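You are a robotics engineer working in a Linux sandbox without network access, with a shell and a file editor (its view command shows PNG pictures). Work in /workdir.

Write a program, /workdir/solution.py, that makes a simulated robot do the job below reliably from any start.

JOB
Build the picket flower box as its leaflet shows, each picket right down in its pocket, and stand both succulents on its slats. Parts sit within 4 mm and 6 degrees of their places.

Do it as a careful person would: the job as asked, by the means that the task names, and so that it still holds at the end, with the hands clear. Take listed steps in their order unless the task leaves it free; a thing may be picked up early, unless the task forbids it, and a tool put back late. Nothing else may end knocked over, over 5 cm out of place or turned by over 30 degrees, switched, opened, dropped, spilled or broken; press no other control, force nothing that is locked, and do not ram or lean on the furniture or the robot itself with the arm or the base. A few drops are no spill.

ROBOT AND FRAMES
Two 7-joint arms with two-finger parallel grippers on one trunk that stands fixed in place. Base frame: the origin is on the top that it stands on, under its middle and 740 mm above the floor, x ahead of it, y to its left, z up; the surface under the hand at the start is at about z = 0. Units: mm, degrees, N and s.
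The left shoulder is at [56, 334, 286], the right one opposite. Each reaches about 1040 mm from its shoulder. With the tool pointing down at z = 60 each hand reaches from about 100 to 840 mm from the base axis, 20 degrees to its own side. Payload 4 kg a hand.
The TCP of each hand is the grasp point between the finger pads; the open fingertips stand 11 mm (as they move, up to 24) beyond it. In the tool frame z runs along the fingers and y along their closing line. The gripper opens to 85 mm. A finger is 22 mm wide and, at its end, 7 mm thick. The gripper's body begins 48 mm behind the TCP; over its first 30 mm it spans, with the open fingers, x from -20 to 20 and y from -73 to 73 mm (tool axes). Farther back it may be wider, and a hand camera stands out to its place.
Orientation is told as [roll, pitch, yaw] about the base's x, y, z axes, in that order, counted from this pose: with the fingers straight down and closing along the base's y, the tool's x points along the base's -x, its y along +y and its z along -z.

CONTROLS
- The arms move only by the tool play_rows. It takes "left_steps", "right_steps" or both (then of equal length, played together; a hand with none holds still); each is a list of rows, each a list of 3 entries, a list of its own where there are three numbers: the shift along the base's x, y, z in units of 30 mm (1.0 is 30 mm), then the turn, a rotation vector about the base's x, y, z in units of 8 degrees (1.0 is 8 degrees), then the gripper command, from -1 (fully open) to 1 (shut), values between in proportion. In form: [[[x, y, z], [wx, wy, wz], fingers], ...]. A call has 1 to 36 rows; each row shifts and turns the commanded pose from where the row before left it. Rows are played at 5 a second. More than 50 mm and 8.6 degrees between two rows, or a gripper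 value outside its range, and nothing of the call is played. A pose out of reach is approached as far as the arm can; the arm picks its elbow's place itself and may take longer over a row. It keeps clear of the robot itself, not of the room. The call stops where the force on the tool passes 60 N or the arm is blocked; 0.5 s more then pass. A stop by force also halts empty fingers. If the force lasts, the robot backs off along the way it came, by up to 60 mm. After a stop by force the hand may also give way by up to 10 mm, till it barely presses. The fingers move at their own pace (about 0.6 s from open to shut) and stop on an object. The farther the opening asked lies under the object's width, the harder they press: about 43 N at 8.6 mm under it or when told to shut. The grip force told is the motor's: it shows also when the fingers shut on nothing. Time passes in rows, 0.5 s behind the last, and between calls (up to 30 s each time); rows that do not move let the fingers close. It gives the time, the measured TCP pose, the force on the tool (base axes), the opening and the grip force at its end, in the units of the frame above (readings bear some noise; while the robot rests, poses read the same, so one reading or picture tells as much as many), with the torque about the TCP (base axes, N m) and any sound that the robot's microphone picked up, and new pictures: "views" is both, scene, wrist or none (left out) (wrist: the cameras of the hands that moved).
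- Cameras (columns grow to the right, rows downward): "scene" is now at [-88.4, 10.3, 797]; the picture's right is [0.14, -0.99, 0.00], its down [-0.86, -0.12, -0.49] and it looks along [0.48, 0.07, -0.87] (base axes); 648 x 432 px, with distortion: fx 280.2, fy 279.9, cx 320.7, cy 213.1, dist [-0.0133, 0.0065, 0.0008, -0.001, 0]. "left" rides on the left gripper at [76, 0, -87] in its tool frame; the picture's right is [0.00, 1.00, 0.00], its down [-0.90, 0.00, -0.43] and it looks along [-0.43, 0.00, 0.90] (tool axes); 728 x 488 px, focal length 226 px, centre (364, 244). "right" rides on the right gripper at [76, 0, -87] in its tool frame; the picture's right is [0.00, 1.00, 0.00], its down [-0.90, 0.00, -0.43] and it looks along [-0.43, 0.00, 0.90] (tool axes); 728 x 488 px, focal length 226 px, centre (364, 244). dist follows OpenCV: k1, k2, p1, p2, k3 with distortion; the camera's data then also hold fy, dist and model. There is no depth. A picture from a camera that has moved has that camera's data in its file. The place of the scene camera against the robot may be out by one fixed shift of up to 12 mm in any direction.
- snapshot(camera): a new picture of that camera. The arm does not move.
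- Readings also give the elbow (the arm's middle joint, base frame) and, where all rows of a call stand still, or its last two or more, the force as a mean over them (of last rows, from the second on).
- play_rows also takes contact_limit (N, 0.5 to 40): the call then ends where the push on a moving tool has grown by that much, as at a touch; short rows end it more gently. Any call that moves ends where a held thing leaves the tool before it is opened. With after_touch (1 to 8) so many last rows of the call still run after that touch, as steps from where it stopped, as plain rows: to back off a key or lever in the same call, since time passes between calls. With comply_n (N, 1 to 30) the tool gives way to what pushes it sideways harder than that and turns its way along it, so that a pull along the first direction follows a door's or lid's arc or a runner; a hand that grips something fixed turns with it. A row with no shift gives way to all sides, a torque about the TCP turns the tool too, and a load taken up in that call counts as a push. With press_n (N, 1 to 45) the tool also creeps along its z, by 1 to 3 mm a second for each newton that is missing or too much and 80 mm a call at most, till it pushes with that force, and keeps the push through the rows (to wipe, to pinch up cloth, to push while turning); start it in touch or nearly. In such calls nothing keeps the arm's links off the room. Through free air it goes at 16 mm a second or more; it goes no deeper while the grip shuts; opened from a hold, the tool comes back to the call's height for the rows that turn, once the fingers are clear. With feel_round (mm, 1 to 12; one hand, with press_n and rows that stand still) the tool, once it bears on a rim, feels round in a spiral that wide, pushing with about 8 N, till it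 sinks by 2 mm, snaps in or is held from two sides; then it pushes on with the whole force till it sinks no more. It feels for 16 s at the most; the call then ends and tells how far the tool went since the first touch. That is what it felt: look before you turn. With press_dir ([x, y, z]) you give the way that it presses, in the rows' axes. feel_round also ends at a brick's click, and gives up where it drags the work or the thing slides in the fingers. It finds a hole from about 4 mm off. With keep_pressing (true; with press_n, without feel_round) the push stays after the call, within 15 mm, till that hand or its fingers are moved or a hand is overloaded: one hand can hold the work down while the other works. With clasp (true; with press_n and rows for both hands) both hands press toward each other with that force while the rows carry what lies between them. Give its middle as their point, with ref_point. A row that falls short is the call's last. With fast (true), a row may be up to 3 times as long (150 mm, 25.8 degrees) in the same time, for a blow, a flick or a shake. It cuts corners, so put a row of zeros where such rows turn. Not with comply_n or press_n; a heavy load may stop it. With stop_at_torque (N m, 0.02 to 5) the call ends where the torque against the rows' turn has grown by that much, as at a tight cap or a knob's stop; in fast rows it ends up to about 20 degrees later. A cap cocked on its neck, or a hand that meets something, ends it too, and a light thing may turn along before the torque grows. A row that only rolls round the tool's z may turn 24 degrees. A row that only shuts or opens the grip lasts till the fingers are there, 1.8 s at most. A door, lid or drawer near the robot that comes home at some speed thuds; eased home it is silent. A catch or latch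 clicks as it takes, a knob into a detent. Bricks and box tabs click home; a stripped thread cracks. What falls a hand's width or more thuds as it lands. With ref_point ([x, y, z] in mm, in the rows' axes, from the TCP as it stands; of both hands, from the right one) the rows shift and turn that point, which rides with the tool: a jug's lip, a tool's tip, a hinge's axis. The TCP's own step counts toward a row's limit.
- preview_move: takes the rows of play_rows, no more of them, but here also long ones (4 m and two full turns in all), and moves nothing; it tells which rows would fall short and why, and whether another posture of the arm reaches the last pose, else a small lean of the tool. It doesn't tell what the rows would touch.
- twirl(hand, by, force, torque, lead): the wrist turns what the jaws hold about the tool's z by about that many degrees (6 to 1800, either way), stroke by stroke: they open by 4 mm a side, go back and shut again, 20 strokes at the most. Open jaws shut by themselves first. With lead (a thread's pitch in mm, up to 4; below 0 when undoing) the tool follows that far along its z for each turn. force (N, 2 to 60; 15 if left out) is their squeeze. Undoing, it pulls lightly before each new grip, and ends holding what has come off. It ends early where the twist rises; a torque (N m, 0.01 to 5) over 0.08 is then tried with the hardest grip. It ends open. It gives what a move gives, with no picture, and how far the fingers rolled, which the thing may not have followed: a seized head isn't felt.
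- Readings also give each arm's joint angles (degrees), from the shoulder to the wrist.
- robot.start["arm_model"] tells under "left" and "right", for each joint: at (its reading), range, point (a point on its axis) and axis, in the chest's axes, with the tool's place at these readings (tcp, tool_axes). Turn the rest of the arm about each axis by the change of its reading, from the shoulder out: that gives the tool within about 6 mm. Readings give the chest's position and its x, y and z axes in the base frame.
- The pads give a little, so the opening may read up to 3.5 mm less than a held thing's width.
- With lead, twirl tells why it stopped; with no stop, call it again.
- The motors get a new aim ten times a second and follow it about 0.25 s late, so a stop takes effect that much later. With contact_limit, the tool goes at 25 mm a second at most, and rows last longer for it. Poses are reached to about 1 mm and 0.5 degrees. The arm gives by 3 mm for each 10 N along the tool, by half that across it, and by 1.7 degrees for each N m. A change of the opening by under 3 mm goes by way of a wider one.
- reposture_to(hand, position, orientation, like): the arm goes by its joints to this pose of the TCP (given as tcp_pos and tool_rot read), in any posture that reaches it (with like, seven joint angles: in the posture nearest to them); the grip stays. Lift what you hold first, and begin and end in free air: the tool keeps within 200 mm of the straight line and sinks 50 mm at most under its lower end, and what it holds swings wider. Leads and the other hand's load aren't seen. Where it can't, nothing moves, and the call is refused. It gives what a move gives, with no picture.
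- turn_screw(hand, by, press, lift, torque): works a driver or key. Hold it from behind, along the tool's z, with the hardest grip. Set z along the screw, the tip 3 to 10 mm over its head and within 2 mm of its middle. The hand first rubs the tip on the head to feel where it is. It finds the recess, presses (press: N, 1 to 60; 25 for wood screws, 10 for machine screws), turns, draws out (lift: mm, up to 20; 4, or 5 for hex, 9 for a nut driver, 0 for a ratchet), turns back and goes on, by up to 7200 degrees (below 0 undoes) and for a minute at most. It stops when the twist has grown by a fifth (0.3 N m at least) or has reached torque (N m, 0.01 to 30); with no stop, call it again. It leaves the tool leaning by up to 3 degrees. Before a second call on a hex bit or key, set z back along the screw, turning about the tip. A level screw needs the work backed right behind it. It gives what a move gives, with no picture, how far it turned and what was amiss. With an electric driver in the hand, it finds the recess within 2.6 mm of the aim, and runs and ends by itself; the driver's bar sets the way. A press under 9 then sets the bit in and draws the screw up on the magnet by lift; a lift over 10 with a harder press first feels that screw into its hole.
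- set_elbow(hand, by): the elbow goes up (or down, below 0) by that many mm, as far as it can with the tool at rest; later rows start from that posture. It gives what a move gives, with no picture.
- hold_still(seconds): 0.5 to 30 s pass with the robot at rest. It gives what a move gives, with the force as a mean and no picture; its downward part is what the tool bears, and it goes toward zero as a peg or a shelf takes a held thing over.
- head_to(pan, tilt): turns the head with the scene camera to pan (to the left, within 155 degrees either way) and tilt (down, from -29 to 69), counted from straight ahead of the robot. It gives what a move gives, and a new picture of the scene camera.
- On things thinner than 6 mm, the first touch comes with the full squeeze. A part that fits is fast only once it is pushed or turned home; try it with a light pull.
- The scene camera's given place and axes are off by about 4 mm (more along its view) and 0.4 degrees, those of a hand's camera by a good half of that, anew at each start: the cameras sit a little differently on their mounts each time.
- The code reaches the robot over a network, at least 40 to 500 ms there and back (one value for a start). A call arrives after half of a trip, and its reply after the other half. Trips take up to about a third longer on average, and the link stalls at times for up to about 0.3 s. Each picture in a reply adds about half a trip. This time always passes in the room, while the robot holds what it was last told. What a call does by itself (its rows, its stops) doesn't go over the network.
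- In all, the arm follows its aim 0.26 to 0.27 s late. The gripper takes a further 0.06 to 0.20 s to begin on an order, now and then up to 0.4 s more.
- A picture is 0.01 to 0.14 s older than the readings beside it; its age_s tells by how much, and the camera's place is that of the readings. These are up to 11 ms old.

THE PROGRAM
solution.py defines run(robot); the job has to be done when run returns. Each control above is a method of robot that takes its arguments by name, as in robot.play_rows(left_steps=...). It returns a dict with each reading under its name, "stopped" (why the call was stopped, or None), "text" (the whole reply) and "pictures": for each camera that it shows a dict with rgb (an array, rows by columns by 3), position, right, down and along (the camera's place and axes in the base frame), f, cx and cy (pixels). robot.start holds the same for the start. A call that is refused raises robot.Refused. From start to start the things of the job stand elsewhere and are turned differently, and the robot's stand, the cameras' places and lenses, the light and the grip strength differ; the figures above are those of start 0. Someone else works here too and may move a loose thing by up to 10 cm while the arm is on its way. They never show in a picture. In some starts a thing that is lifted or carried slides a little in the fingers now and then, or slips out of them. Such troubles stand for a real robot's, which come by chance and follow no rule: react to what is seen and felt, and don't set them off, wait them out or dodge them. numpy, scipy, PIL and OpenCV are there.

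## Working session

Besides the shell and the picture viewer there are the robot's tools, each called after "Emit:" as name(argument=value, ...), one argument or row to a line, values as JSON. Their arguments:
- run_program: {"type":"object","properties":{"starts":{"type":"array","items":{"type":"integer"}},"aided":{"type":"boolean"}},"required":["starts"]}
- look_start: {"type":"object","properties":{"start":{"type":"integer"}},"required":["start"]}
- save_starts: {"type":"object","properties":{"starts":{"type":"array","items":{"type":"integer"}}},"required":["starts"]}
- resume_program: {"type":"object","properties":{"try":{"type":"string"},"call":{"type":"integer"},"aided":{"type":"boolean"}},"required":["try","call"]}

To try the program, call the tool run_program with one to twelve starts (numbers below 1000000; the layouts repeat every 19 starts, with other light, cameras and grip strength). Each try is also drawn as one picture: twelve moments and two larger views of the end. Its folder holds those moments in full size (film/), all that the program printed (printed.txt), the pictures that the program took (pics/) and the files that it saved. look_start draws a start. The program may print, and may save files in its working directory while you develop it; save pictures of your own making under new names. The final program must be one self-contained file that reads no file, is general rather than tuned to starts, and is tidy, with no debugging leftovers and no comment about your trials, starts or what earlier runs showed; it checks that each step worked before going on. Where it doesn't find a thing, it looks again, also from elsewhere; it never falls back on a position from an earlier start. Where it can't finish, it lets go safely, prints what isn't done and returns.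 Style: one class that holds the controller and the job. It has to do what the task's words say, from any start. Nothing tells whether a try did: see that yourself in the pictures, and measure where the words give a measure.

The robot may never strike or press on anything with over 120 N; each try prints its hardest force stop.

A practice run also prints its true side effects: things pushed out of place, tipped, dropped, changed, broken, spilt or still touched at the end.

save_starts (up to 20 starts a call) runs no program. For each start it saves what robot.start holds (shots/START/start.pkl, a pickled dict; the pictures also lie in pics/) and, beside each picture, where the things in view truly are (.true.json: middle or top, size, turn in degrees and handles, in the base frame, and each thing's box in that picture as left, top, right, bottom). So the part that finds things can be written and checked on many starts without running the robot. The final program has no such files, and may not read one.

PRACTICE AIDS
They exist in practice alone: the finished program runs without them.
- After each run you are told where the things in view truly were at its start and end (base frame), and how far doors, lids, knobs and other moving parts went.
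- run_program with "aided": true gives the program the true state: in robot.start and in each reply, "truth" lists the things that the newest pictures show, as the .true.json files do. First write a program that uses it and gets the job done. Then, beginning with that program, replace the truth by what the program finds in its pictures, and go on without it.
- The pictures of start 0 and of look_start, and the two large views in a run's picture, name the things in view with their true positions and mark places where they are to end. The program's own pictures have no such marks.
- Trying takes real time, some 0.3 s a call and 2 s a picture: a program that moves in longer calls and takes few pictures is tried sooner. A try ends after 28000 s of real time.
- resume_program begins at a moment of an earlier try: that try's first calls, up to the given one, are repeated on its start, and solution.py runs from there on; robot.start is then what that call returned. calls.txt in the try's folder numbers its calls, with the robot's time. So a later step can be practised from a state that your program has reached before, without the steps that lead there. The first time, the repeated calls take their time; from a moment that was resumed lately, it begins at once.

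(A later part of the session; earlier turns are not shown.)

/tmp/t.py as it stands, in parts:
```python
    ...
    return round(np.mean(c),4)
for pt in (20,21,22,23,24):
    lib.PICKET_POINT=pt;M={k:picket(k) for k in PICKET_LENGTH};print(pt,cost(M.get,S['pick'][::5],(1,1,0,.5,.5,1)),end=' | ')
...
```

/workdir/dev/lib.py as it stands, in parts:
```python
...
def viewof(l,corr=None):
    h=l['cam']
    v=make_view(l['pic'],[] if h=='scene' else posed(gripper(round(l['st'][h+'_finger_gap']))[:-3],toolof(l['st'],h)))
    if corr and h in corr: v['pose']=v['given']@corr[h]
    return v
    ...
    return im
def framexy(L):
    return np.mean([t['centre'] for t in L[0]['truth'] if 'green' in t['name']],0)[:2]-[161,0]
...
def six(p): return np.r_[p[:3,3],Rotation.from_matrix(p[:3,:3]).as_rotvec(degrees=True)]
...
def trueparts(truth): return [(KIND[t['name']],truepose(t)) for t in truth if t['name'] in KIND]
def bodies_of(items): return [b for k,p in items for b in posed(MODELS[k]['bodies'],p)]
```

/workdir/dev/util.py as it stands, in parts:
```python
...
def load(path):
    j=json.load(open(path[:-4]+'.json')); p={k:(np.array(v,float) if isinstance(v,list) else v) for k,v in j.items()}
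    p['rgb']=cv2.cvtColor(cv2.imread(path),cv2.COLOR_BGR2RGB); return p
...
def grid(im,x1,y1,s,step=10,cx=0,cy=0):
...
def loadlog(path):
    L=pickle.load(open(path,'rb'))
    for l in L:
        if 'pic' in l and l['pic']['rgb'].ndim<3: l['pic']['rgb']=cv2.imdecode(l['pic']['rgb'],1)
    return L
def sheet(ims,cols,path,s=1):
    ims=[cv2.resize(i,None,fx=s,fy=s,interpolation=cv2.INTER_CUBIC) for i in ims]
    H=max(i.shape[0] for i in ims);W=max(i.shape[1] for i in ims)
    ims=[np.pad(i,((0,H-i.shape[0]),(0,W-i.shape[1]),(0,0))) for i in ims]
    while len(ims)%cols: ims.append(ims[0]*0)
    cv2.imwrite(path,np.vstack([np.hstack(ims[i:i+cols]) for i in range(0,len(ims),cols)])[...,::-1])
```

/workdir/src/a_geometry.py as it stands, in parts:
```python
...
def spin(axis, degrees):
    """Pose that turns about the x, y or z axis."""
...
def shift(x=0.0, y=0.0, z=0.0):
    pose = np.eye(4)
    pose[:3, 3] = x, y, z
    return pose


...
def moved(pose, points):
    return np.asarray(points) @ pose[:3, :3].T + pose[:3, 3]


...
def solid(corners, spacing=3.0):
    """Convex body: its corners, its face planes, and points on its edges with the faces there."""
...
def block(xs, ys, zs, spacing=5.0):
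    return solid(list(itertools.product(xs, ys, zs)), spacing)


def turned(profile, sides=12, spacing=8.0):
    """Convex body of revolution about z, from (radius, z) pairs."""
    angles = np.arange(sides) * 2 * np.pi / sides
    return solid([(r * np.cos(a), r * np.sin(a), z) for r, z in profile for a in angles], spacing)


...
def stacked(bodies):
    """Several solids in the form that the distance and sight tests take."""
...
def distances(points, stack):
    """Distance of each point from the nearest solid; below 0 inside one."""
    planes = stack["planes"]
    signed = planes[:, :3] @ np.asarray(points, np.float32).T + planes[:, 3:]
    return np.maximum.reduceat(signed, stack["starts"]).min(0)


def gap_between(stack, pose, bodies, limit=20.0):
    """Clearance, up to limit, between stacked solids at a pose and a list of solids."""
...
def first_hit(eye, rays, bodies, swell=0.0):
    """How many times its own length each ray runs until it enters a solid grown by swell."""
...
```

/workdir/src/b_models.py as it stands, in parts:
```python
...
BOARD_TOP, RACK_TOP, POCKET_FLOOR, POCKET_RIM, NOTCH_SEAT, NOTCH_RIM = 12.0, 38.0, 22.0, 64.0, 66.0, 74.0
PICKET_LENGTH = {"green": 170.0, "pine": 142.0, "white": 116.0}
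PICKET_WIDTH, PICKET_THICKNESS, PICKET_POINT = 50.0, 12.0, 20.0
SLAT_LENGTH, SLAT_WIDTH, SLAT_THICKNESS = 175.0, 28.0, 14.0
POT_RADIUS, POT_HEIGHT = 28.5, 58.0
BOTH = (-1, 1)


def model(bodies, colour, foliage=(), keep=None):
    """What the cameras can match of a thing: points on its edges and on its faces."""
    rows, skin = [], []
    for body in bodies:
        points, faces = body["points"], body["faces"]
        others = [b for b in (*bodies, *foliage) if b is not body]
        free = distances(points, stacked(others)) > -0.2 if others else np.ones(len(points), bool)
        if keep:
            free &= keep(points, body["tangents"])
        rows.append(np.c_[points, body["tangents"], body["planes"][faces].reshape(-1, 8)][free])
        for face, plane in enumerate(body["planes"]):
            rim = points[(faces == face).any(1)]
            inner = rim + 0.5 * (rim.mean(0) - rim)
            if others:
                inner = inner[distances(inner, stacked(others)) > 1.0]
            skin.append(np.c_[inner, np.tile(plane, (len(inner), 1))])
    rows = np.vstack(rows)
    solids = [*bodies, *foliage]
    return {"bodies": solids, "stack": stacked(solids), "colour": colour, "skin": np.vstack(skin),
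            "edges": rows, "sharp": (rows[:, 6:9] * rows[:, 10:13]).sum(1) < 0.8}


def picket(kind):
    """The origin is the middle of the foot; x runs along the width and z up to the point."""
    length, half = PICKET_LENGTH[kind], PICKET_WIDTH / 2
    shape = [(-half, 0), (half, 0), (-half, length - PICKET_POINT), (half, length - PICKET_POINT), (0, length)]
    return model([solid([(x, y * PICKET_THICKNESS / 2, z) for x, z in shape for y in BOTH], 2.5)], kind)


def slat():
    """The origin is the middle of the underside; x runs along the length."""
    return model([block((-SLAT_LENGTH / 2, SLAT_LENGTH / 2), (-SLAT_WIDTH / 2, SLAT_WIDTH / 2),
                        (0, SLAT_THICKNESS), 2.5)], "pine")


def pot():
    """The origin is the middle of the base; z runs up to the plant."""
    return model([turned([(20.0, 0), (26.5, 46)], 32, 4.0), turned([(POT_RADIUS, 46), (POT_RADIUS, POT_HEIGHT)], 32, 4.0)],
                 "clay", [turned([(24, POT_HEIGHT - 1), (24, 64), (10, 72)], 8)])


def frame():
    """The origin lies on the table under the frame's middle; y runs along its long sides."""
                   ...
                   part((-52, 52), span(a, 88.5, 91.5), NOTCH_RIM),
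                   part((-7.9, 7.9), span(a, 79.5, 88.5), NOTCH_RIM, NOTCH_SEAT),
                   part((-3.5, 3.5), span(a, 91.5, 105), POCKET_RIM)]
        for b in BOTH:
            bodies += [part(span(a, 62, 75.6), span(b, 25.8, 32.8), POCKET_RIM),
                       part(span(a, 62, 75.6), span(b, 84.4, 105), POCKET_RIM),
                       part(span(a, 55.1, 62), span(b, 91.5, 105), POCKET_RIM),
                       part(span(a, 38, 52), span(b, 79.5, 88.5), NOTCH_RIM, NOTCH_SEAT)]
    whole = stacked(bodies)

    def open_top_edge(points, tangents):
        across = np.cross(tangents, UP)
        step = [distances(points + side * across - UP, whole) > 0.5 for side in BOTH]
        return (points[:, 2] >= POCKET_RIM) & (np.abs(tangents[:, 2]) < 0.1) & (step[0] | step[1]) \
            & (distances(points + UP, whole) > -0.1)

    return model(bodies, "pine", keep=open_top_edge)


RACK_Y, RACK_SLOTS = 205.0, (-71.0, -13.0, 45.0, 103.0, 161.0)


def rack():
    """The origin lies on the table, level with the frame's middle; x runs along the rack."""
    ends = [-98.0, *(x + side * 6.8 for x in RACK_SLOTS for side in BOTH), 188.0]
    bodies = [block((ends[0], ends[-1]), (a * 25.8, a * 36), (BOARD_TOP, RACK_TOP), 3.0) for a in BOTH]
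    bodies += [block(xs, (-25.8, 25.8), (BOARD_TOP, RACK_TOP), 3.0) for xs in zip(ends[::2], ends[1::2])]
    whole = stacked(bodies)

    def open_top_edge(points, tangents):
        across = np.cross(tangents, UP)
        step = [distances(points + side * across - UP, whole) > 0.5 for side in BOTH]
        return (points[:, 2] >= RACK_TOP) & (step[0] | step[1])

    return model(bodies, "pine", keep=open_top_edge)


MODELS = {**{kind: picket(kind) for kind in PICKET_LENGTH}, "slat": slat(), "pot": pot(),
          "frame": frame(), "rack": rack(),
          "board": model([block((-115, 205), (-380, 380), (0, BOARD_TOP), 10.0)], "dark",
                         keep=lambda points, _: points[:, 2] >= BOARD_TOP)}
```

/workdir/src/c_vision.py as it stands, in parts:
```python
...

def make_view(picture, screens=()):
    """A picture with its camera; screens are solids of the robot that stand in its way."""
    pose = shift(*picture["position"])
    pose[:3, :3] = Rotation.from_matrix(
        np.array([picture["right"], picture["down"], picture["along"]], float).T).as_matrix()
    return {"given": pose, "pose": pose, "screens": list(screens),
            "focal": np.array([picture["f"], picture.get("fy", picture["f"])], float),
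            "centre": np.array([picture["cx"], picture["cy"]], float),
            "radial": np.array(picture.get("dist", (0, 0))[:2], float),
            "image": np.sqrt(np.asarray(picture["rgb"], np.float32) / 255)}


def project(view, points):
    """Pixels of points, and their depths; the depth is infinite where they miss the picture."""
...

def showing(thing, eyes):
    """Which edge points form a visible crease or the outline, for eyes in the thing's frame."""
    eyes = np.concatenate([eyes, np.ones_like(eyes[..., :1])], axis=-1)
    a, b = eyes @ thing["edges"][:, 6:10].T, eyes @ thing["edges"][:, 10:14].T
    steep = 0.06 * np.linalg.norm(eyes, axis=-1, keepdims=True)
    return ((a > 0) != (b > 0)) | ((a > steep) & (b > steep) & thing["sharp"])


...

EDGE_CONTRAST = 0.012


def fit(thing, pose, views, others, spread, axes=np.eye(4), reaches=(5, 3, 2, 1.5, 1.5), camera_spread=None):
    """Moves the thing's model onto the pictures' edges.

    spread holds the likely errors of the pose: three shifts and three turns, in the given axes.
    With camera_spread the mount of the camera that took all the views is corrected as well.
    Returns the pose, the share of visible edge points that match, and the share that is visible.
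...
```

View /tmp/a.png

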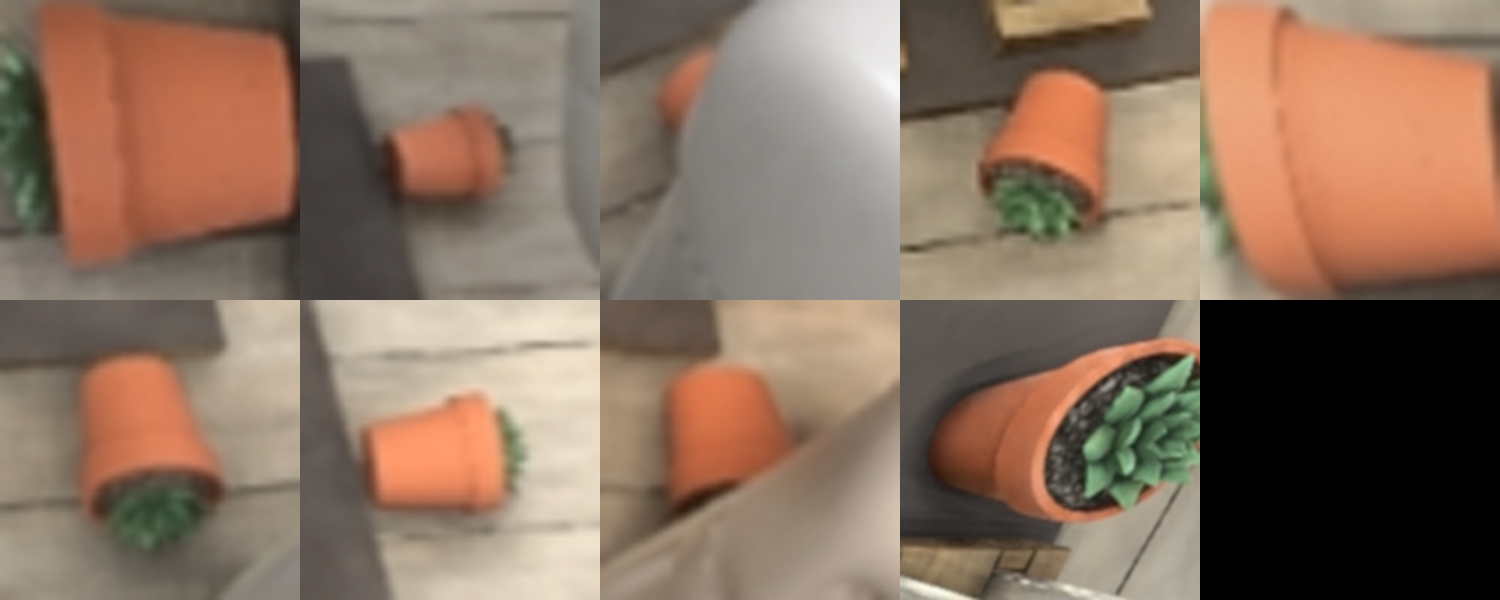

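```bash
cd /workdir; sed -i 's/for pt in (20,21,22,23,24)/for pt in (24,25,26,27,28)/' /tmp/t.py; python /tmp/t.py 2>&1 | sed 's/np.float64//g'
python - <<'E'
s=open('src/b_models.py').read()
s=s.replace("POT_RADIUS, POT_HEIGHT = 28.5, 58.0","POT_RADIUS, POT_HEIGHT = 28.1, 57.6")
i=s.index('    return model([turned([(20.0, 0)');j=s.index('def frame')
s=s[:i]+'''    return model([turned([(19.0, 0), (25.2, 44)], 32, 4.0), turned([(27.5, 44), (POT_RADIUS, POT_HEIGHT)], 32, 4.0)],
                 "clay", [turned([(24, POT_HEIGHT - 1), (24, 63), (10, 72)], 8)])


'''+s[j:]
s=s.replace("ends = [-98.0, *(x + side * 6.8 for x in RACK_SLOTS for side in BOTH), 188.0]","ends = [-96.5, *(x + side * 6.8 for x in RACK_SLOTS for side in BOTH), 187.0]")
open('src/b_models.py','w').write(s)
E
cat > /tmp/t2.py <<'E'
import sys; sys.path[:0]=['dev']
from lib import *
import matplotlib; matplotlib.use('Agg'); import matplotlib.pyplot as plt
E
python /tmp/t2.py 2>&1 | tail -1
cat > /tmp/t2.py <<'E'
import sys; sys.path[:0]=['dev']
from lib import *
acc={}
def skin(v,kind,p,o):
    s=MODELS[kind]['skin'];eye=v['pose'][:3,3];e=moved(inv(p),eye)
    s=s[s[:,3:6]@e+s[:,6]>.2*np.linalg.norm(e)];W=moved(p,s[:,:3]);u,d=project(v,W)
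    k=np.isfinite(d)&(first_hit(eye,W-eye,o+v['screens'],3)>1)
    u=np.round(u[k]).astype(int);return cv2.GaussianBlur(v['image'],(0,0),.8)[u[:,1],u[:,0]]
def add(v,P,F):
    fix=[('frame',shift(*F))]
    b=skin(v,'board',shift(*F),bodies_of(P+fix+[('rack',shift(F[0],F[1]+y)) for y in(-205,205)]))
    if len(b)<30: return
    b=np.median(b,0); 
    out={}
    for i,(k,p) in enumerate(P):
        c=skin(v,k,p,bodies_of(P[:i]+P[i+1:]+fix))
        if len(c)>15: out.setdefault(k,[]).append(c)
    c=skin(v,'frame',shift(*F),bodies_of(P)); out['frame']=[c]
    u,d=project(v,np.array([[x,F[1]+y,0] for x in (F[0]-135,F[0]-150) for y in range(-200,200,10)]));u=np.round(u[np.isfinite(d)&(u[:,1]<270)]).astype(int)
    out['table']=[v['image'][u[:,1],u[:,0]]]
    for k,c in out.items():
        c=np.vstack(c)
        if len(c)>10: l=2*np.log((c+.01)/b);acc.setdefault(k,[]).append(np.r_[np.median(np.c_[l[:,0]-l[:,1],l[:,2]-l[:,1],l[:,1]],0)])
    acc.setdefault('board',[]).append(2*np.log([b[0]/b[1],b[2]/b[1],b[1]]))
for s in range(19):
    P0=json.load(open(f'shots/{s}/pics/000_scene.true.json'))['things'];F=[t['centre'][:2] for t in P0 if 'frame' in t['name']][0]
    st=pickle.load(open(f'shots/{s}/start.pkl','rb'))
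    for c in('left','right'):
        add(viewof(dict(cam=c,pic=st['pictures'][c],st=st)),trueparts([t for t in P0 if t['tilt']<5]),F)
for s in (0,1,3,5):
    L=loadlog(f'runs/005_start{s}/log.pkl');F=framexy(L)
    for l in L[1:-1:4]: add(viewof(l),trueparts(l['truth']),F)
for k,a in acc.items(): print(k,len(a),*np.percentile(a,[1,10,50,90,99],axis=0).T)
E
python /tmp/t2.py
```

```text
{'pot': 46, 'pick': 93, 'rack': 40}
24 0.4641 | 25 0.4865 | 26 0.5095 | 27 0.5217 | 28 0.5338 | 
ModuleNotFoundError: No module named 'matplotlib'Traceback (most recent call last):
  File "/tmp/t2.py", line 26, in <module>
    P0=json.load(open(f'shots/{s}/pics/000_scene.true.json'))['things'];F=[t['centre'][:2] for t in P0 if 'frame' in t['name']][0]
                                                                          ~~~~~~~~~~~~~~~~~~~~~~~~~~~~~~~~~~~~~~~~~~~~~~~~~~~~~^^^
IndexError: list index out of range
```

```bash
cd /workdir; sed -i 's/PICKET_POINT = 50.0, 12.0, 20.0/PICKET_POINT = 50.0, 12.0, 24.0/' src/b_models.py
cat >> dev/lib.py <<'E'
def startinfo(s):
    st=pickle.load(open(f'/workdir/shots/{s}/start.pkl','rb'));T=[]
    for c in('scene','left','right'):
        for t in json.load(open(f'/workdir/shots/{s}/pics/000_{c}.true.json'))['things']:
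            if not any(t['centre']==x['centre'] for x in T): T.append(t)
    F=np.mean([t['centre'] for t in T if 'green' in t['name']],0)[:2]-[161,0]
    return st,T,F
E
python - <<'E'
s=open('/tmp/t2.py').read()
i=s.index("    P0=json");j=s.index("    for c in('left','right')")
open('/tmp/t2.py','w').write(s[:i]+"    st,P0,F=startinfo(s)\n"+s[j:])
E
python /tmp/t2.py
```

```text
slat 72 [0.02 0.03 0.04 0.07 0.08] [-0.2  -0.19 -0.16 -0.15 -0.13] [-0.04  0.35  0.75  0.92  1.07]
pot 44 [0.3  0.34 0.42 0.45 0.5 ] [-0.33 -0.28 -0.25 -0.21 -0.19] [-0.42 -0.28 -0.06  0.33  0.52]
green 75 [-0.43 -0.42 -0.4  -0.37  0.  ] [-0.39 -0.37 -0.33 -0.31 -0.25] [-0.2  -0.    0.32  0.54  0.79]
pine 85 [0.06 0.07 0.09 0.1  0.12] [-0.27 -0.25 -0.22 -0.2  -0.19] [0.02 0.24 0.58 0.81 0.99]
white 79 [-0.06 -0.03 -0.02 -0.    0.04] [-0.13 -0.08 -0.06 -0.04 -0.02] [0.27 0.5  0.77 0.96 1.08]
frame 85 [0.08 0.08 0.11 0.13 0.18] [-0.29 -0.25 -0.23 -0.21 -0.2 ] [-0.09  0.19  0.47  0.61  0.73]
board 85 [0.01 0.03 0.08 0.14 0.15] [-0.15 -0.1  -0.06  0.01  0.02] [-1.81 -1.59 -1.29 -1.06 -0.96]
table 29 [-0.3  -0.03 -0.01 -0.01 -0.  ] [-0.27 -0.08 -0.06 -0.05 -0.04] [0.52 0.63 0.74 0.8  0.85]
```

```bash
cd /workdir; python - <<'E'
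s=open('src/b_models.py').read()
i=s.index('def model(');j=s.index('def picket(')
s=s[:i]+'''def model(bodies, colour, foliage=(), rims_from=None):
    """What the cameras can match of a thing: points on its edges and on its faces, in mixed order.

    With rims_from, only the level edges from that height up, where the top drops away, are kept.
    """
    solids = [*bodies, *foliage]
    whole, edges, skin = stacked(solids), [], []
    for body in bodies:
        points, tangents, faces = body["points"], body["tangents"], body["faces"]
        free = distances(points, whole) > -0.2
        if rims_from is not None:
            across = np.cross(tangents, UP)
            drop = np.max([distances(points + side * across - UP, whole) for side in BOTH], axis=0)
            free &= (points[:, 2] >= rims_from) & (np.abs(tangents[:, 2]) < 0.1) & (drop > 0.5) \\
                & (distances(points + UP, whole) > -0.1)
        edges.append(np.c_[points, tangents, body["planes"][faces].reshape(-1, 8)][free])
        for face, plane in enumerate(body["planes"]):
            rim = points[(faces == face).any(1)]
            inner = rim + 0.5 * (rim.mean(0) - rim)
            inner = inner[distances(inner + 2 * plane[:3], whole) > 1.0]
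            skin.append(np.c_[inner, np.tile(plane, (len(inner), 1))])
    mix = np.random.default_rng(0).permutation
    return {"bodies": solids, "stack": whole, "colour": colour, "middle": (whole["low"] + whole["high"]) / 2,
            "edges": mix(np.vstack(edges)), "skin": mix(np.vstack(skin))}


'''+s[j:]
s=s.replace('''(0, SLAT_THICKNESS), 2.5)], "pine")''','''(0, SLAT_THICKNESS), 2.5)], "slat")''')
i=s.index('    whole = stacked(bodies)\n\n    def open_top_edge')
s=s[:i]+'''    return model(bodies, "pine", rims_from=POCKET_RIM)


def rack():
    """The origin lies on the table, level with the frame's middle; x runs along the rack."""
    ends = [-96.5, *(x + side * 6.8 for x in RACK_SLOTS for side in BOTH), 187.0]
    bodies = [block((ends[0], ends[-1]), (a * 25.8, a * 36), (BOARD_TOP, RACK_TOP), 3.0) for a in BOTH]
    bodies += [block(xs, (-25.8, 25.8), (BOARD_TOP, RACK_TOP), 3.0) for xs in zip(ends[::2], ends[1::2])]
    return model(bodies, "pine", rims_from=RACK_TOP)


def leaflet():
    """The folded card; the origin lies on the table under its ridge, which runs along y."""
    return model([solid([(x, y, z) for x, z in ((-96.5, 0), (96.5, 0), (0, 265)) for y in (-210, 210)], 10.0)],
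                 "white")


MODELS = {**{kind: picket(kind) for kind in PICKET_LENGTH}, "slat": slat(), "pot": pot(),
          "frame": frame(), "rack": rack(), "leaflet": leaflet(),
          "board": model([block(BOARD_X, BOARD_Y, (0, BOARD_TOP), 10.0)], "board", rims_from=BOARD_TOP)}
'''
s=s.replace("BOTH = (-1, 1)\n","RACK_Y, RACK_SLOTS = 205.0, (-71.0, -13.0, 45.0, 103.0, 161.0)\nBOARD_X, BOARD_Y = (-115.0, 205.0), (-380.0, 380.0)\nBOTH = (-1, 1)\n")
open('src/b_models.py','w').write(s)

s=open('src/c_vision.py').read()
s=s.replace('''def showing(thing, eyes):
    """Which edge points form a visible crease or the outline, for eyes in the thing's frame."""
    eyes = np.concatenate([eyes, np.ones_like(eyes[..., :1])], axis=-1)
    a, b = eyes @ thing["edges"][:, 6:10].T, eyes @ thing["edges"][:, 10:14].T
    steep = 0.06 * np.linalg.norm(eyes, axis=-1, keepdims=True)
    return ((a > 0) != (b > 0)) | ((a > steep) & (b > steep) & thing["sharp"])
''','''def showing(edges, eyes):
    """Which edge points form a visible crease or the outline, for eyes in the thing's frame."""
    a, b = (eyes @ edges[:, k:k + 3].T + edges[:, k + 3] for k in (6, 10))
    steep = 0.06 * np.linalg.norm(eyes, axis=-1, keepdims=True)
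    sharp = (edges[:, 6:9] * edges[:, 10:13]).sum(1) < 0.8
    return ((a > 0) != (b > 0)) | ((a > steep) & (b > steep) & sharp)
''').replace("showing(thing, ","showing(thing[\"edges\"], ")
s=s.replace('''EDGE_CONTRAST = 0.012


''','').replace('''def make_view(''','''EDGE_CONTRAST = 0.012
# Log ratios of red and of blue to green, against the board's own; their tolerance; the least brightness.
COLOURS = {"green": (-0.40, -0.33, 0.14, -1.0), "pine": (0.08, -0.22, 0.075, -0.4),
           "slat": (0.04, -0.17, 0.06, -0.3), "white": (-0.02, -0.06, 0.055, 0.2),
           "clay": (0.42, -0.25, 0.13, -1.0), "board": (0.0, 0.0, 0.05, -1.0)}


def make_view(''',1)
s+='''

def skin_colours(view, thing, pose, others):
    """Log colours of the thing's faces where the camera can see them."""
    eye = view["pose"][:3, 3]
    local = moved(inv(pose), eye)
    skin = thing["skin"][thing["skin"][:, 3:6] @ local + thing["skin"][:, 6] > 0.15 * np.linalg.norm(local)]
    points = moved(pose, skin[:, :3])
    pixels, depth = project(view, points)
    u, v = np.round(pixels[np.isfinite(depth) & (first_hit(eye, points - eye, [*others, *view["screens"]], 1.0) > 1)]
                    ).astype(int).T
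    return log_colours(view)[v, u]


def log_colours(view):
    if "logs" not in view:
        logs = 2 * np.log(cv2.GaussianBlur(view["image"], (0, 0), 0.8) + 0.01)
        view["logs"] = np.dstack([logs[..., 0] - logs[..., 1], logs[..., 2] - logs[..., 1], logs[..., 1]])
    return view["logs"]


def likeness(view, logs, colour):
    """How well log colours agree with a named colour, from 0 to 1."""
    red, blue, tolerance, floor = COLOURS[colour]
    logs = logs - view["board colour"]
    off = ((logs[..., 0] - red) ** 2 + (logs[..., 1] - blue) ** 2) / tolerance ** 2
    return np.clip(1.5 - 0.6 * off, 0, 1) * np.clip(1 + 5 * (logs[..., 2] - floor), 0, 1)


def edge_runs(view):
    """For eight directions, how clearly an edge runs that way near each pixel."""
    if "runs" not in view:
        smooth = cv2.GaussianBlur(view["image"], (0, 0), 0.7)
        du, dv = (cv2.Sobel(smooth, cv2.CV_32F, k, 1 - k, scale=1 / 8) for k in (1, 0))
        slopes = [np.linalg.norm(dv * float(np.cos(a)) - du * float(np.sin(a)), axis=2) for a in np.arange(8) * np.pi / 8]
        runs = [np.clip((slopes[k] - 1.5 * slopes[k - 4]) / (2 * EDGE_CONTRAST) - 0.15, 0, 1) for k in range(8)]
        view["runs"] = np.array([cv2.GaussianBlur(run, (0, 0), 1.3) * 1.3 for run in runs]).clip(0, 1)
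    return view["runs"]


def depth_map(view, bodies):
    """Depth of the nearest solid, for every fourth pixel."""
    height, width = view["image"].shape[:2]
    flat = (np.dstack(np.meshgrid(np.arange(1.5, width + 2, 4), np.arange(1.5, height + 2, 4)))
            - view["centre"]) / view["focal"]
    rays = np.dstack([flat, np.ones(flat.shape[:2])]).reshape(-1, 3) @ view["pose"][:3, :3].T
    return first_hit(view["pose"][:3, 3], rays, [*bodies, *view["screens"]]).reshape(flat.shape[:2])


def rate(thing, poses, view, depths, tint, detail=60):
    """For many poses of a thing, how far the picture's edges and colours speak for each."""
    eyes = np.einsum("nji,nj->ni", poses[:, :3, :3], view["pose"][:3, 3] - poses[:, :3, 3])

    def sample(points):
        pixels, depth = project(view, points @ poses[:, :3, :3].transpose(0, 2, 1) + poses[:, None, :3, 3])
        u, v = np.moveaxis(np.where(np.isfinite(depth)[..., None], pixels + 0.5, 0).astype(int), -1, 0)
        return pixels, u, v, np.isfinite(depth) & (depth < depths[v // 4, u // 4] + 8)

    edges = thing["edges"][:detail * (3 if thing["colour"] == "clay" else 1)]
    facing = showing(edges, eyes)
    pixels, u, v, seen = sample(edges[:, :3])
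    ahead = sample(edges[:, :3] + edges[:, 3:6])[0] - pixels
    way = np.round(np.arctan2(ahead[..., 1], ahead[..., 0]) * 8 / np.pi).astype(int) % 8
    merit = ((edge_runs(view)[way, v, u] - 0.3) * (facing & seen)).sum(1) / facing.sum(1).clip(1)
    if tint is not None:
        skin = thing["skin"][:detail]
        facing = eyes @ skin[:, 3:6].T + skin[:, 6] > 0.15 * np.linalg.norm(eyes, axis=1, keepdims=True)
        _, u, v, seen = sample(skin[:, :3])
        merit += ((tint[v, u] - 0.6) * (facing & seen)).sum(1) / facing.sum(1).clip(1)
    return merit


def search(thing, seeds, views, others, spread, count=6, coloured=True):
    """The best distinct poses near the seeds, by random steps that shrink; spread is in base axes."""
    maps = [(view, depth_map(view, others),
             likeness(view, log_colours(view), thing["colour"]) if coloured else None) for view in views]
    chance = np.random.default_rng(1)

    def leaders(poses, detail, keep):
        merit = np.concatenate([sum(rate(thing, batch, *m, detail) for m in maps) / len(maps)
                                for batch in np.array_split(poses, len(poses) // 3000 + 1)])
        order = np.argsort(-merit)
        cells = np.c_[(poses[:, :3, :3] @ thing["middle"] + poses[:, :3, 3]) // 15,
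                      np.round(1.5 * poses[:, :3, 2]), np.round(2 * np.abs(poses[:, :3, 0]) * (thing["colour"] != "clay"))]
        order = order[np.sort(np.unique(cells[order], axis=0, return_index=True)[1])[:keep]]
        return poses[order], merit[order]

    poses, merit = leaders(seeds, 30, 150)
    for size, keep in ((1.0, 80), (0.6, 50), (0.35, 30), (0.2, 30)):
        tries = np.repeat(poses, 30, axis=0)
        steps = chance.normal(size=(len(tries), 6)) * spread * size
        steps[::30] = 0
        middles = tries[:, :3, :3] @ thing["middle"] + tries[:, :3, 3]
        tries[:, :3, :3] = Rotation.from_rotvec(steps[:, 3:], degrees=True).as_matrix() @ tries[:, :3, :3]
        tries[:, :3, 3] = middles + steps[:, :3] - tries[:, :3, :3] @ thing["middle"]
        poses, merit = leaders(tries, 90, keep)
    return list(zip(poses, merit))[:count]


def grid_poses(attitudes, xs, ys, yaws):
    """Every attitude, turned by every yaw, at every point of a grid."""
    turns = np.array([spin("z", yaw) @ attitude for attitude in attitudes for yaw in yaws])
    places = np.array([(x, y, 0.0) for x in xs for y in ys])
    poses = np.tile(turns, (len(places), 1, 1))
    poses[:, :3, 3] += np.repeat(places, len(turns), axis=0)
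    return poses
'''
open('src/c_vision.py','w').write(s)
E
cat > /tmp/t.py <<'E'
import sys; sys.path[:0]=['dev']
from lib import *
def bench():
    parts=[('board',0),('frame',0),('rack',-RACK_Y),('rack',RACK_Y)]
    E=[]
    for k,y in parts:
        e=MODELS[k]['edges'][:{'board':100,'frame':120,'rack':30}[k]].copy();e[:,1]+=y;e[:,9]-=e[:,7]*y;e[:,13]-=e[:,11]*y;E.append(e)
    return dict(MODELS['board'],edges=np.random.default_rng(0).permutation(np.vstack(E)))
B=bench();ims=[]
for s in range(19):
    st,T,F=startinfo(s);v=make_view(st['pictures']['scene']);t=time.time()
    r=search(MODELS['board'],grid_poses([np.eye(4)],np.arange(180,460,10),np.arange(-260,261,10),np.arange(-24,25,4)),[v],[],(5,5,0,0,0,2),count=30,coloured=False)
    p=r[0][0];nxt=[m for q,m in r if np.linalg.norm(q[:3,3]-p[:3,3])>25][:1]
    p1,su,se=fit(MODELS['frame'],p,[v],[],(8,8,8,0,0,2),reaches=(3,2,1.5,1.5))
    c=skin_colours(v,MODELS['board'],p,bodies_of([('frame',p),('rack',p@shift(0,205)),('rack',p@shift(0,-205))]))
    v['board colour']=np.median(c,0)
    rl=search(MODELS['leaflet'],grid_poses([np.eye(4)],F[0]+np.arange(300,400,10),F[1]+np.arange(-260,261,10),np.arange(-16,17,4)),[v],[],(5,5,0,0,0,2),count=30,coloured=False)
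    lt=[t for t in T if 'leaflet' in t['name']]
    print(s,(six(p)-np.r_[F,0,0,0,0])[[0,1,5]],round(r[0][1],2),np.round(nxt,2),(six(p1)-np.r_[F,0,0,0,0])[[0,1,2,5]],round(su,2),len(c),v['board colour'],'leaf',six(rl[0][0])[[0,1,5]]-(np.r_[lt[0]['centre'][:2],lt[0]['yaw']+90] if lt else 0),round(rl[0][1],2),round(time.time()-t,1))
    Lp=rl[0][0];g=np.dstack(np.meshgrid(np.linspace(210,-210,380),np.linspace(1,0,250)));X=np.dstack([-96.5*(1-g[...,1]),g[...,0],265*g[...,1]])
    ims.append(cv2.remap(st['pictures']['scene']['rgb'],project(v,moved(Lp,X))[0].astype(np.float32),None,cv2.INTER_CUBIC))
sheet(ims,4,'/tmp/a.png')
E
python /tmp/t.py 2>&1 | sed 's/np.float64//g'
```

```text
0 [-0.16 -6.37 -0.12] 0.45 [0.39] [ 2.14 -4.25  1.68  0.19] 0.96 241 [ 0.15 -0.19 -1.46] leaf [  5.83  -3.98 -10.91] 0.46 0.6
1 [-13.12   5.99   0.97] 0.45 [0.35] [-7.23  5.   -5.8   0.75] 0.97 241 [-0.03 -0.02 -1.42] leaf [33.28  8.82  2.45] 0.54 0.5
2 [1.64 1.44 0.42] 0.53 [0.36] [ 5.49  0.58 -2.18  0.28] 0.97 241 [ 0.11 -0.18 -0.95] leaf [51.82  0.23  1.01] 0.46 0.6
3 [-13.73   1.85  -0.51] 0.53 [0.4] [ -4.91   2.3  -12.72  -0.23] 0.92 240 [ 0.09 -0.14 -1.27] leaf [29.88  4.52  2.97] 0.53 0.6
4 [ 0.11 -6.2   0.46] 0.41 [0.33] [ 2.06 -6.6   1.69  0.33] 0.96 241 [ 0.04 -0.14 -1.56] leaf [12.52 -3.77  3.16] 0.49 0.6
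5 [-5.  0.  0.] 0.47 [0.36] [-0.77  2.84 -0.78  0.18] 0.96 241 [ 0.12 -0.15 -1.32] leaf [ 8.28  5.26 -1.3 ] 0.47 0.5
6 [-4.71 -7.8   0.13] 0.53 [0.37] [ 0.06 -4.16 -4.63  0.05] 0.93 240 [ 0.07 -0.1  -1.61] leaf [42.75 -3.2  -0.26] 0.48 0.5
7 [-8.05  2.1   0.  ] 0.45 [0.36] [-6.54  1.46  3.46  0.04] 0.96 241 [ 0.11 -0.12 -1.52] leaf [42.01 -5.52  3.33] 0.48 0.6
8 [-6.28  1.12 -0.11] 0.47 [0.3] [-7.52  1.48  4.97 -0.02] 0.92 240 [ 0.17 -0.23 -1.84] leaf [ 9.13  3.33 -0.14] 0.51 0.6
9 [-9.48  4.13 -0.15] 0.48 [0.38] [-12.38   2.96   0.96  -0.06] 0.78 241 [ 0.09 -0.17 -1.36] leaf [45.89  1.02  3.28] 0.43 0.6
10 [-17.97   2.79   0.03] 0.54 [0.41] [ -9.6    4.61 -10.46   0.06] 0.94 240 [ 0.15 -0.15 -1.67] leaf [28.1   7.79 -0.32] 0.4 0.6
11 [-17.29  -9.98  -0.39] 0.56 [0.46] [-12.42  -7.47  -2.19   0.18] 0.97 241 [ 0.07 -0.1  -1.1 ] leaf [-6.5  -5.67 -0.73] 0.48 0.6
12 [1.72 0.41 0.3 ] 0.4 [0.38] [ 5.8  -0.98 -1.25  0.23] 0.97 240 [ 0.1  -0.15 -1.56] leaf [52.37 -5.73  4.69] 0.39 0.6
13 [2.71 0.89 0.28] 0.51 [0.36] [ 7.82  0.82 -3.62  0.05] 0.93 241 [ 0.2  -0.24 -1.89] leaf [11.71  5.15  1.87] 0.46 0.6
14 [-8.14 -1.22 -0.29] 0.53 [0.41] [-0.8  -1.85 -8.41 -0.43] 0.96 241 [ 0.14 -0.22 -1.37] leaf [37.68 -2.88  2.78] 0.45 0.6
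15 [-4.83 -1.41  0.33] 0.41 [0.34] [-1.9  -0.58 -0.53  0.29] 0.99 240 [ 0.12 -0.21 -1.7 ] leaf [10.25  3.86  0.49] 0.5 0.6
16 [-4.09  0.97 -0.16] 0.56 [0.38] [-0.38  0.96 -1.74 -0.31] 0.94 240 [ 0.11 -0.15 -1.55] leaf [654.33  17.04  -3.34] 0.47 0.6
17 [ 1.68 -3.94  0.49] 0.52 [0.38] [ 5.46 -2.55 -2.34  0.64] 0.93 240 [ 0.07 -0.15 -1.6 ] leaf [12.43  0.16 -0.75] 0.51 0.6
18 [-11.64   5.08  -0.07] 0.57 [0.39] [-5.61  5.12 -4.82 -0.08] 0.94 240 [ 0.18 -0.22 -1.26] leaf [34.24  6.35  1.32] 0.46 0.6
```

View /tmp/a.png

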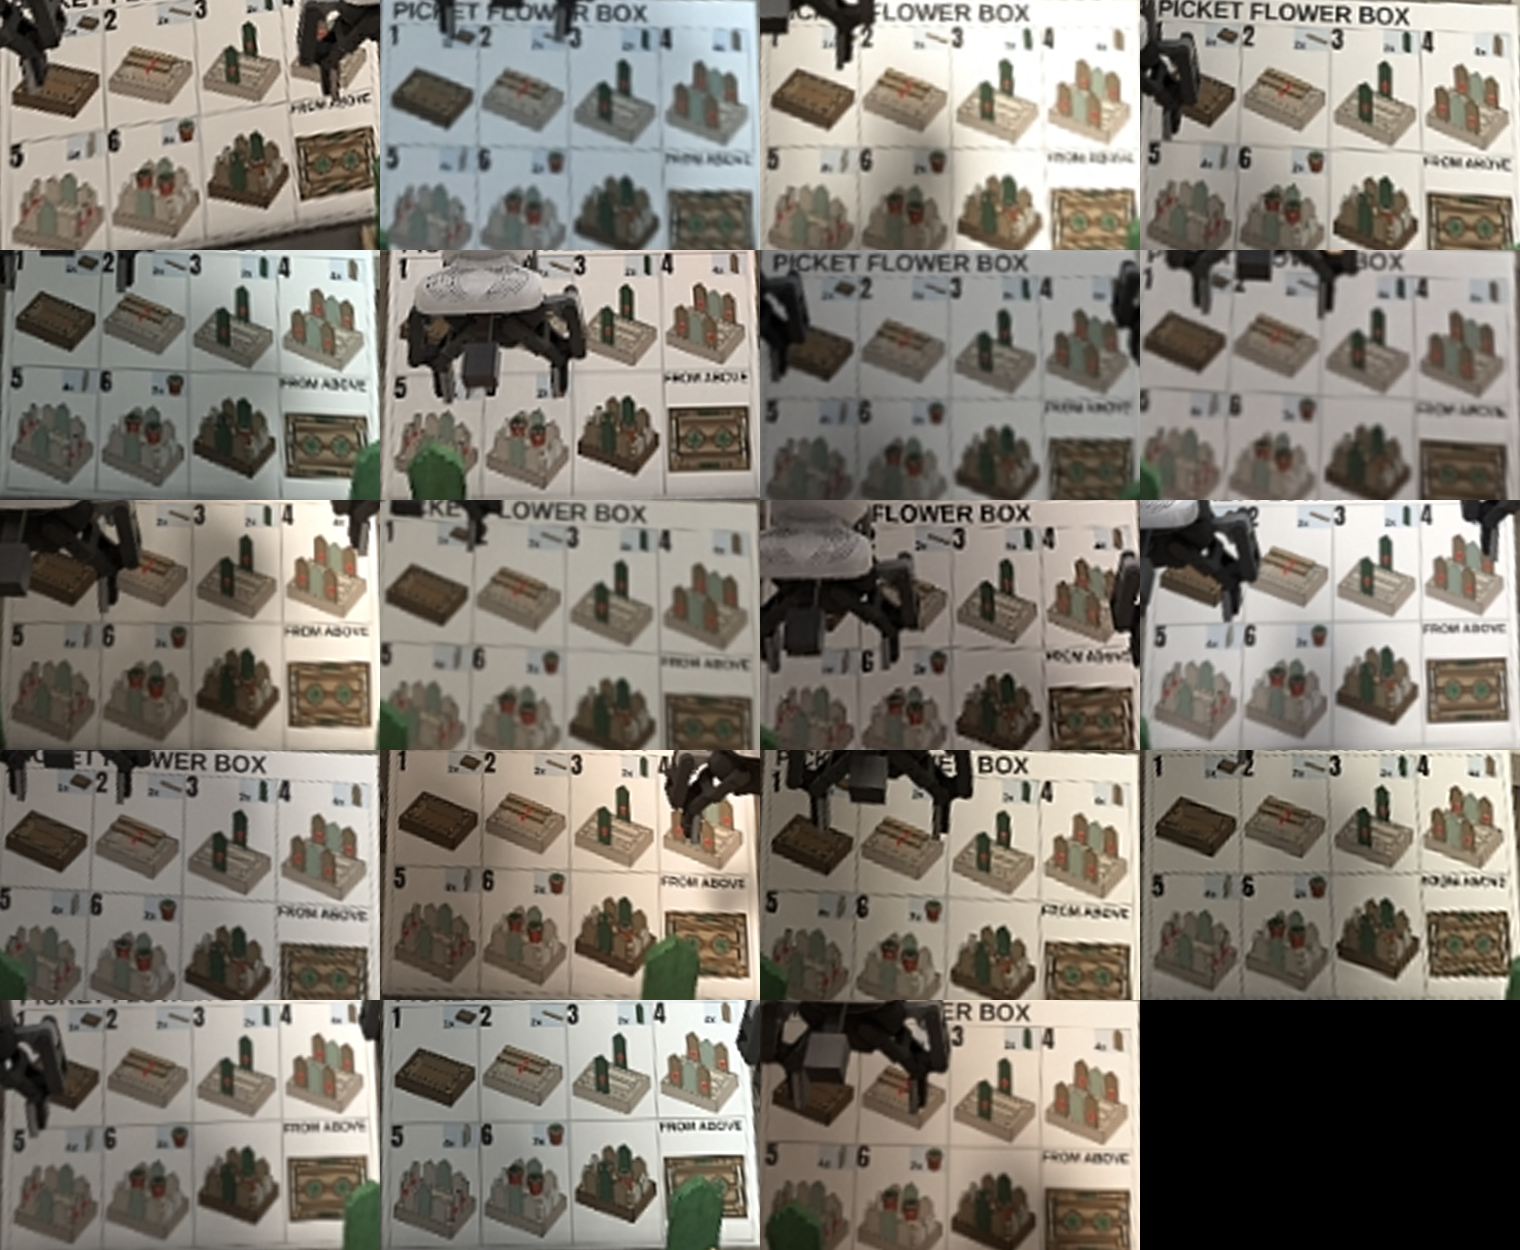

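```bash
cd /workdir; cat >> src/b_models.py <<'E'


def resting(kind):
    """The attitudes in which a part can rest on a level surface, its middle over the origin."""
    if kind == "pot":
        turns = [np.eye(4), spin("y", 78.6)]
    elif kind == "slat":
        turns = [np.eye(4), spin("x", 90)]
    else:
        turns = [np.eye(4), spin("x", 90), spin("y", 90)]
    thing = MODELS[kind]
    return [shift(*-moved(turn, thing["middle"])[:2], -moved(turn, thing["stack"]["points"])[:, 2].min()) @ turn
            for turn in turns]
E
cat > /tmp/t.py <<'E'
import sys; sys.path[:0]=['dev']
from lib import *
def prep(v,Fp,fix):
    v['board colour']=np.median(skin_colours(v,MODELS['board'],Fp,fix),0);return v
def find(kind,views,Fp,others,xs,ys):
    m=MODELS[kind];A=resting(kind)
    seeds=np.vstack([grid_poses([a],xs,ys,[0] if kind=='pot' and i==0 else np.arange(0,360 if kind!='slat' else 180,20 if kind=='pot' else 10)) for i,a in enumerate(A[:2 if kind=='pot' else 1])])
    mid=seeds[:,:3,:3]@m['middle']+seeds[:,:3,3]
    on=(np.abs(mid[:,1])<380)&(mid[:,0]>-115)&(mid[:,0]<205);seeds[on,2,3]+=12;mid[on,2]+=12
    seeds=Fp@seeds;mid=moved(Fp,mid);best=0
    for v in views:
        u,d=project(v,mid);u=np.where(np.isfinite(d)[:,None],u,0).astype(int)
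        tint=cv2.dilate(likeness(v,log_colours(v),m['colour']),np.ones((21,21) if kind=='pot' else (5,5)))
        best=np.maximum(best,tint[u[:,1],u[:,0]]*np.isfinite(d))
    seeds=seeds[(best>.5)&(distances(mid,stacked(others))>0)]
    out=[]
    for p,me in search(m,seeds,views,others,(5,5,0,0,0,5),count=30):
        if any(np.linalg.norm(moved(p,m['middle'])-moved(q,m['middle']))<22 for q,*_ in out) or gap_between(m['stack'],p,others)<-4: continue
        p,su,se=fit(m,p,views,others,(4,4,0,0,0,4),reaches=(3,2,1.5))
        c=np.concatenate([likeness(v,skin_colours(v,m,p,others),m['colour']) for v in views])
        out.append((p,me,su,se,c.mean() if len(c) else 0))
        if len(out)>=4: break
    return out,len(seeds)
def report(kind,r,T,name):
    C=np.array([t['centre'][:2] for t in T if name in t['name']])
    return ' '.join('[%.0f m%.2f s%.2f v%.2f c%.2f]'%(np.linalg.norm(C-moved(p,MODELS[kind]['middle'])[:2],axis=1).min(),*x) for p,*x in r[0])+' n%d'%r[1]
for s in range(19):
    st,T,F=startinfo(s);Fp=shift(*F);t=time.time()
    fx=[('frame',Fp),('rack',Fp@shift(0,205)),('rack',Fp@shift(0,-205)),('leaflet',Fp@shift(315,0))];fix=bodies_of(fx)
    v=make_view(st['pictures']['scene']);fit(MODELS['frame'],Fp,[v],[],np.zeros(6),camera_spread=(8,8,8,.3,.3,.3),reaches=(6,4,3,2,1.5));prep(v,Fp,fix)
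    oth=fix+bodies_of([(k,p) for k,p in trueparts(T) if k in PICKET_LENGTH])
    xs,ys=np.arange(-260,330,8.),np.arange(-600,600,8.)
    print(s,'slat',report('slat',find('slat',[v],Fp,oth,xs,ys),T,'slat'),round(time.time()-t,1))
    print(s,'pot ',report('pot',find('pot',[v],Fp,oth,xs,ys),T,'succ'),round(time.time()-t,1))
E
python /tmp/t.py 2>&1 | sed 's/np.float64//g'
```

```text
0 slat [1 m0.32 s0.81 v0.85 c0.23] [40 m0.16 s0.60 v1.00 c0.22] [298 m0.15 s1.00 v0.29 c0.00] [26 m0.15 s0.72 v1.00 c0.15] n11322 1.2
0 pot  [6 m0.71 s0.92 v0.66 c0.72] [6 m0.58 s0.89 v0.68 c0.74] n6693 2.4
1 slat [1 m0.78 s0.93 v1.00 c0.61] [1 m0.65 s0.84 v1.00 c0.58] [22 m0.52 s0.64 v1.00 c0.55] [22 m0.38 s0.67 v1.00 c0.48] n12816 1.2
1 pot  [3 m0.67 s0.88 v0.70 c0.80] [21 m0.20 s0.59 v0.66 c0.49] n6524 2.6
2 slat  n8676 1.0
2 pot  [4 m0.59 s0.84 v0.68 c0.66] [10 m0.38 s0.70 v0.69 c0.74] [3 m0.35 s0.77 v0.70 c0.63] n6798 2.3
3 slat  n8802 1.0
3 pot  [2 m0.58 s0.88 v0.66 c0.50] [2 m0.55 s0.95 v0.68 c0.68] n5508 2.2
4 slat [0 m0.31 s0.80 v1.00 c0.18] [261 m0.22 s0.96 v0.38 c0.00] [299 m0.20 s1.00 v0.29 c0.00] [219 m0.17 s0.71 v0.49 c0.39] n9504 1.0
4 pot  [3 m0.68 s0.94 v0.67 c0.59] [3 m0.43 s0.94 v0.69 c0.55] [24 m0.14 s0.61 v0.70 c0.36] n6408 2.3
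5 slat  n10188 0.9
5 pot  [6 m0.41 s0.83 v0.67 c0.57] [3 m0.23 s0.95 v0.52 c0.43] n6489 2.1
6 slat [4 m0.40 s0.72 v0.98 c0.13] [32 m0.22 s0.55 v0.98 c0.12] n11862 0.9
6 pot  [2 m0.57 s0.84 v0.66 c0.59] [2 m0.51 s0.89 v0.68 c0.75] n6932 2.2
7 slat [1 m0.50 s0.86 v1.00 c0.37] [24 m0.38 s0.76 v1.00 c0.41] [50 m0.28 s0.78 v1.00 c0.36] n11070 1.0
7 pot  [23 m0.53 s0.78 v0.68 c0.90] [2 m0.43 s0.90 v0.67 c0.63] [12 m0.37 s0.62 v0.73 c0.77] [17 m0.33 s0.65 v0.90 c0.72] n8696 2.3
8 slat [24 m0.24 s0.60 v0.98 c0.23] [261 m0.17 s0.93 v0.36 c0.00] n8802 0.9
8 pot  [1 m0.67 s0.95 v0.68 c0.65] [1 m0.52 s0.88 v0.66 c0.45] n5650 2.0
9 slat [9 m0.35 s0.89 v1.00 c0.25] n10764 0.9
9 pot  [9 m0.74 s0.60 v0.69 c0.83] [1 m0.51 s0.70 v0.69 c0.86] n6617 2.1
10 slat [1 m0.35 s0.87 v1.00 c0.21] [0 m0.30 s0.81 v1.00 c0.15] [261 m0.16 s0.90 v0.24 c0.00] n10926 1.0
10 pot  [2 m0.62 s0.99 v0.68 c0.50] [2 m0.49 s0.90 v0.69 c0.61] n10391 2.2
11 slat [12 m1.02 s0.67 v1.00 c0.83] [9 m0.98 s0.69 v1.00 c0.82] [21 m0.87 s0.56 v1.00 c0.84] [19 m0.81 s0.56 v1.00 c0.84] n21204 1.1
11 pot  [21 m0.80 s0.84 v0.66 c0.93] [26 m0.69 s0.88 v0.69 c0.89] n6360 2.2
12 slat [321 m0.18 s1.00 v0.29 c0.00] [289 m0.16 s1.00 v0.29 c0.00] [260 m0.16 s0.92 v0.39 c0.00] [219 m0.15 s0.65 v0.48 c0.46] n8280 0.9
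12 pot  [4 m0.22 s0.83 v0.63 c0.48] n3671 2.0
13 slat [289 m0.15 s1.00 v0.29 c0.00] n10440 0.9
13 pot  [4 m0.37 s0.74 v0.68 c0.44] [3 m0.37 s0.76 v0.67 c0.56] n8805 2.2
14 slat [5 m0.28 s0.66 v1.00 c0.10] [262 m0.14 s0.96 v0.37 c0.00] [296 m0.14 s1.00 v0.29 c0.00] [328 m0.12 s1.00 v0.29 c0.00] n8280 0.9
14 pot  [1 m0.49 s0.95 v0.69 c0.46] [1 m0.44 s0.95 v0.65 c0.67] [25 m0.33 s0.50 v0.64 c0.69] n6733 2.1
15 slat [1 m0.34 s0.73 v1.00 c0.14] [330 m0.15 s1.00 v0.34 c0.00] n11124 1.0
15 pot  [1 m0.16 s0.91 v0.45 c0.54] n5229 2.2
16 slat [326 m0.13 s1.00 v0.29 c0.00] [562 m0.12 s0.80 v0.08 c0.00] [46 m0.10 s0.76 v0.30 c0.00] n9360 0.9
16 pot  [0 m0.60 s0.90 v0.65 c0.78] [28 m0.55 s0.54 v0.68 c0.92] [6 m0.42 s0.69 v0.87 c0.70] n7518 2.2
17 slat [1 m0.22 s0.88 v0.75 c0.15] n7920 0.9
17 pot  [2 m0.52 s0.87 v0.69 c0.58] [3 m0.26 s0.84 v0.66 c0.26] n5645 2.2
18 slat [262 m0.17 s0.89 v0.35 c0.00] [212 m0.14 s0.49 v0.25 c0.00] n7812 0.9
18 pot  [1 m0.46 s0.95 v0.69 c0.44] [21 m0.38 s0.39 v0.66 c0.91] [19 m0.36 s0.48 v0.67 c0.82] n5300 2.1
```

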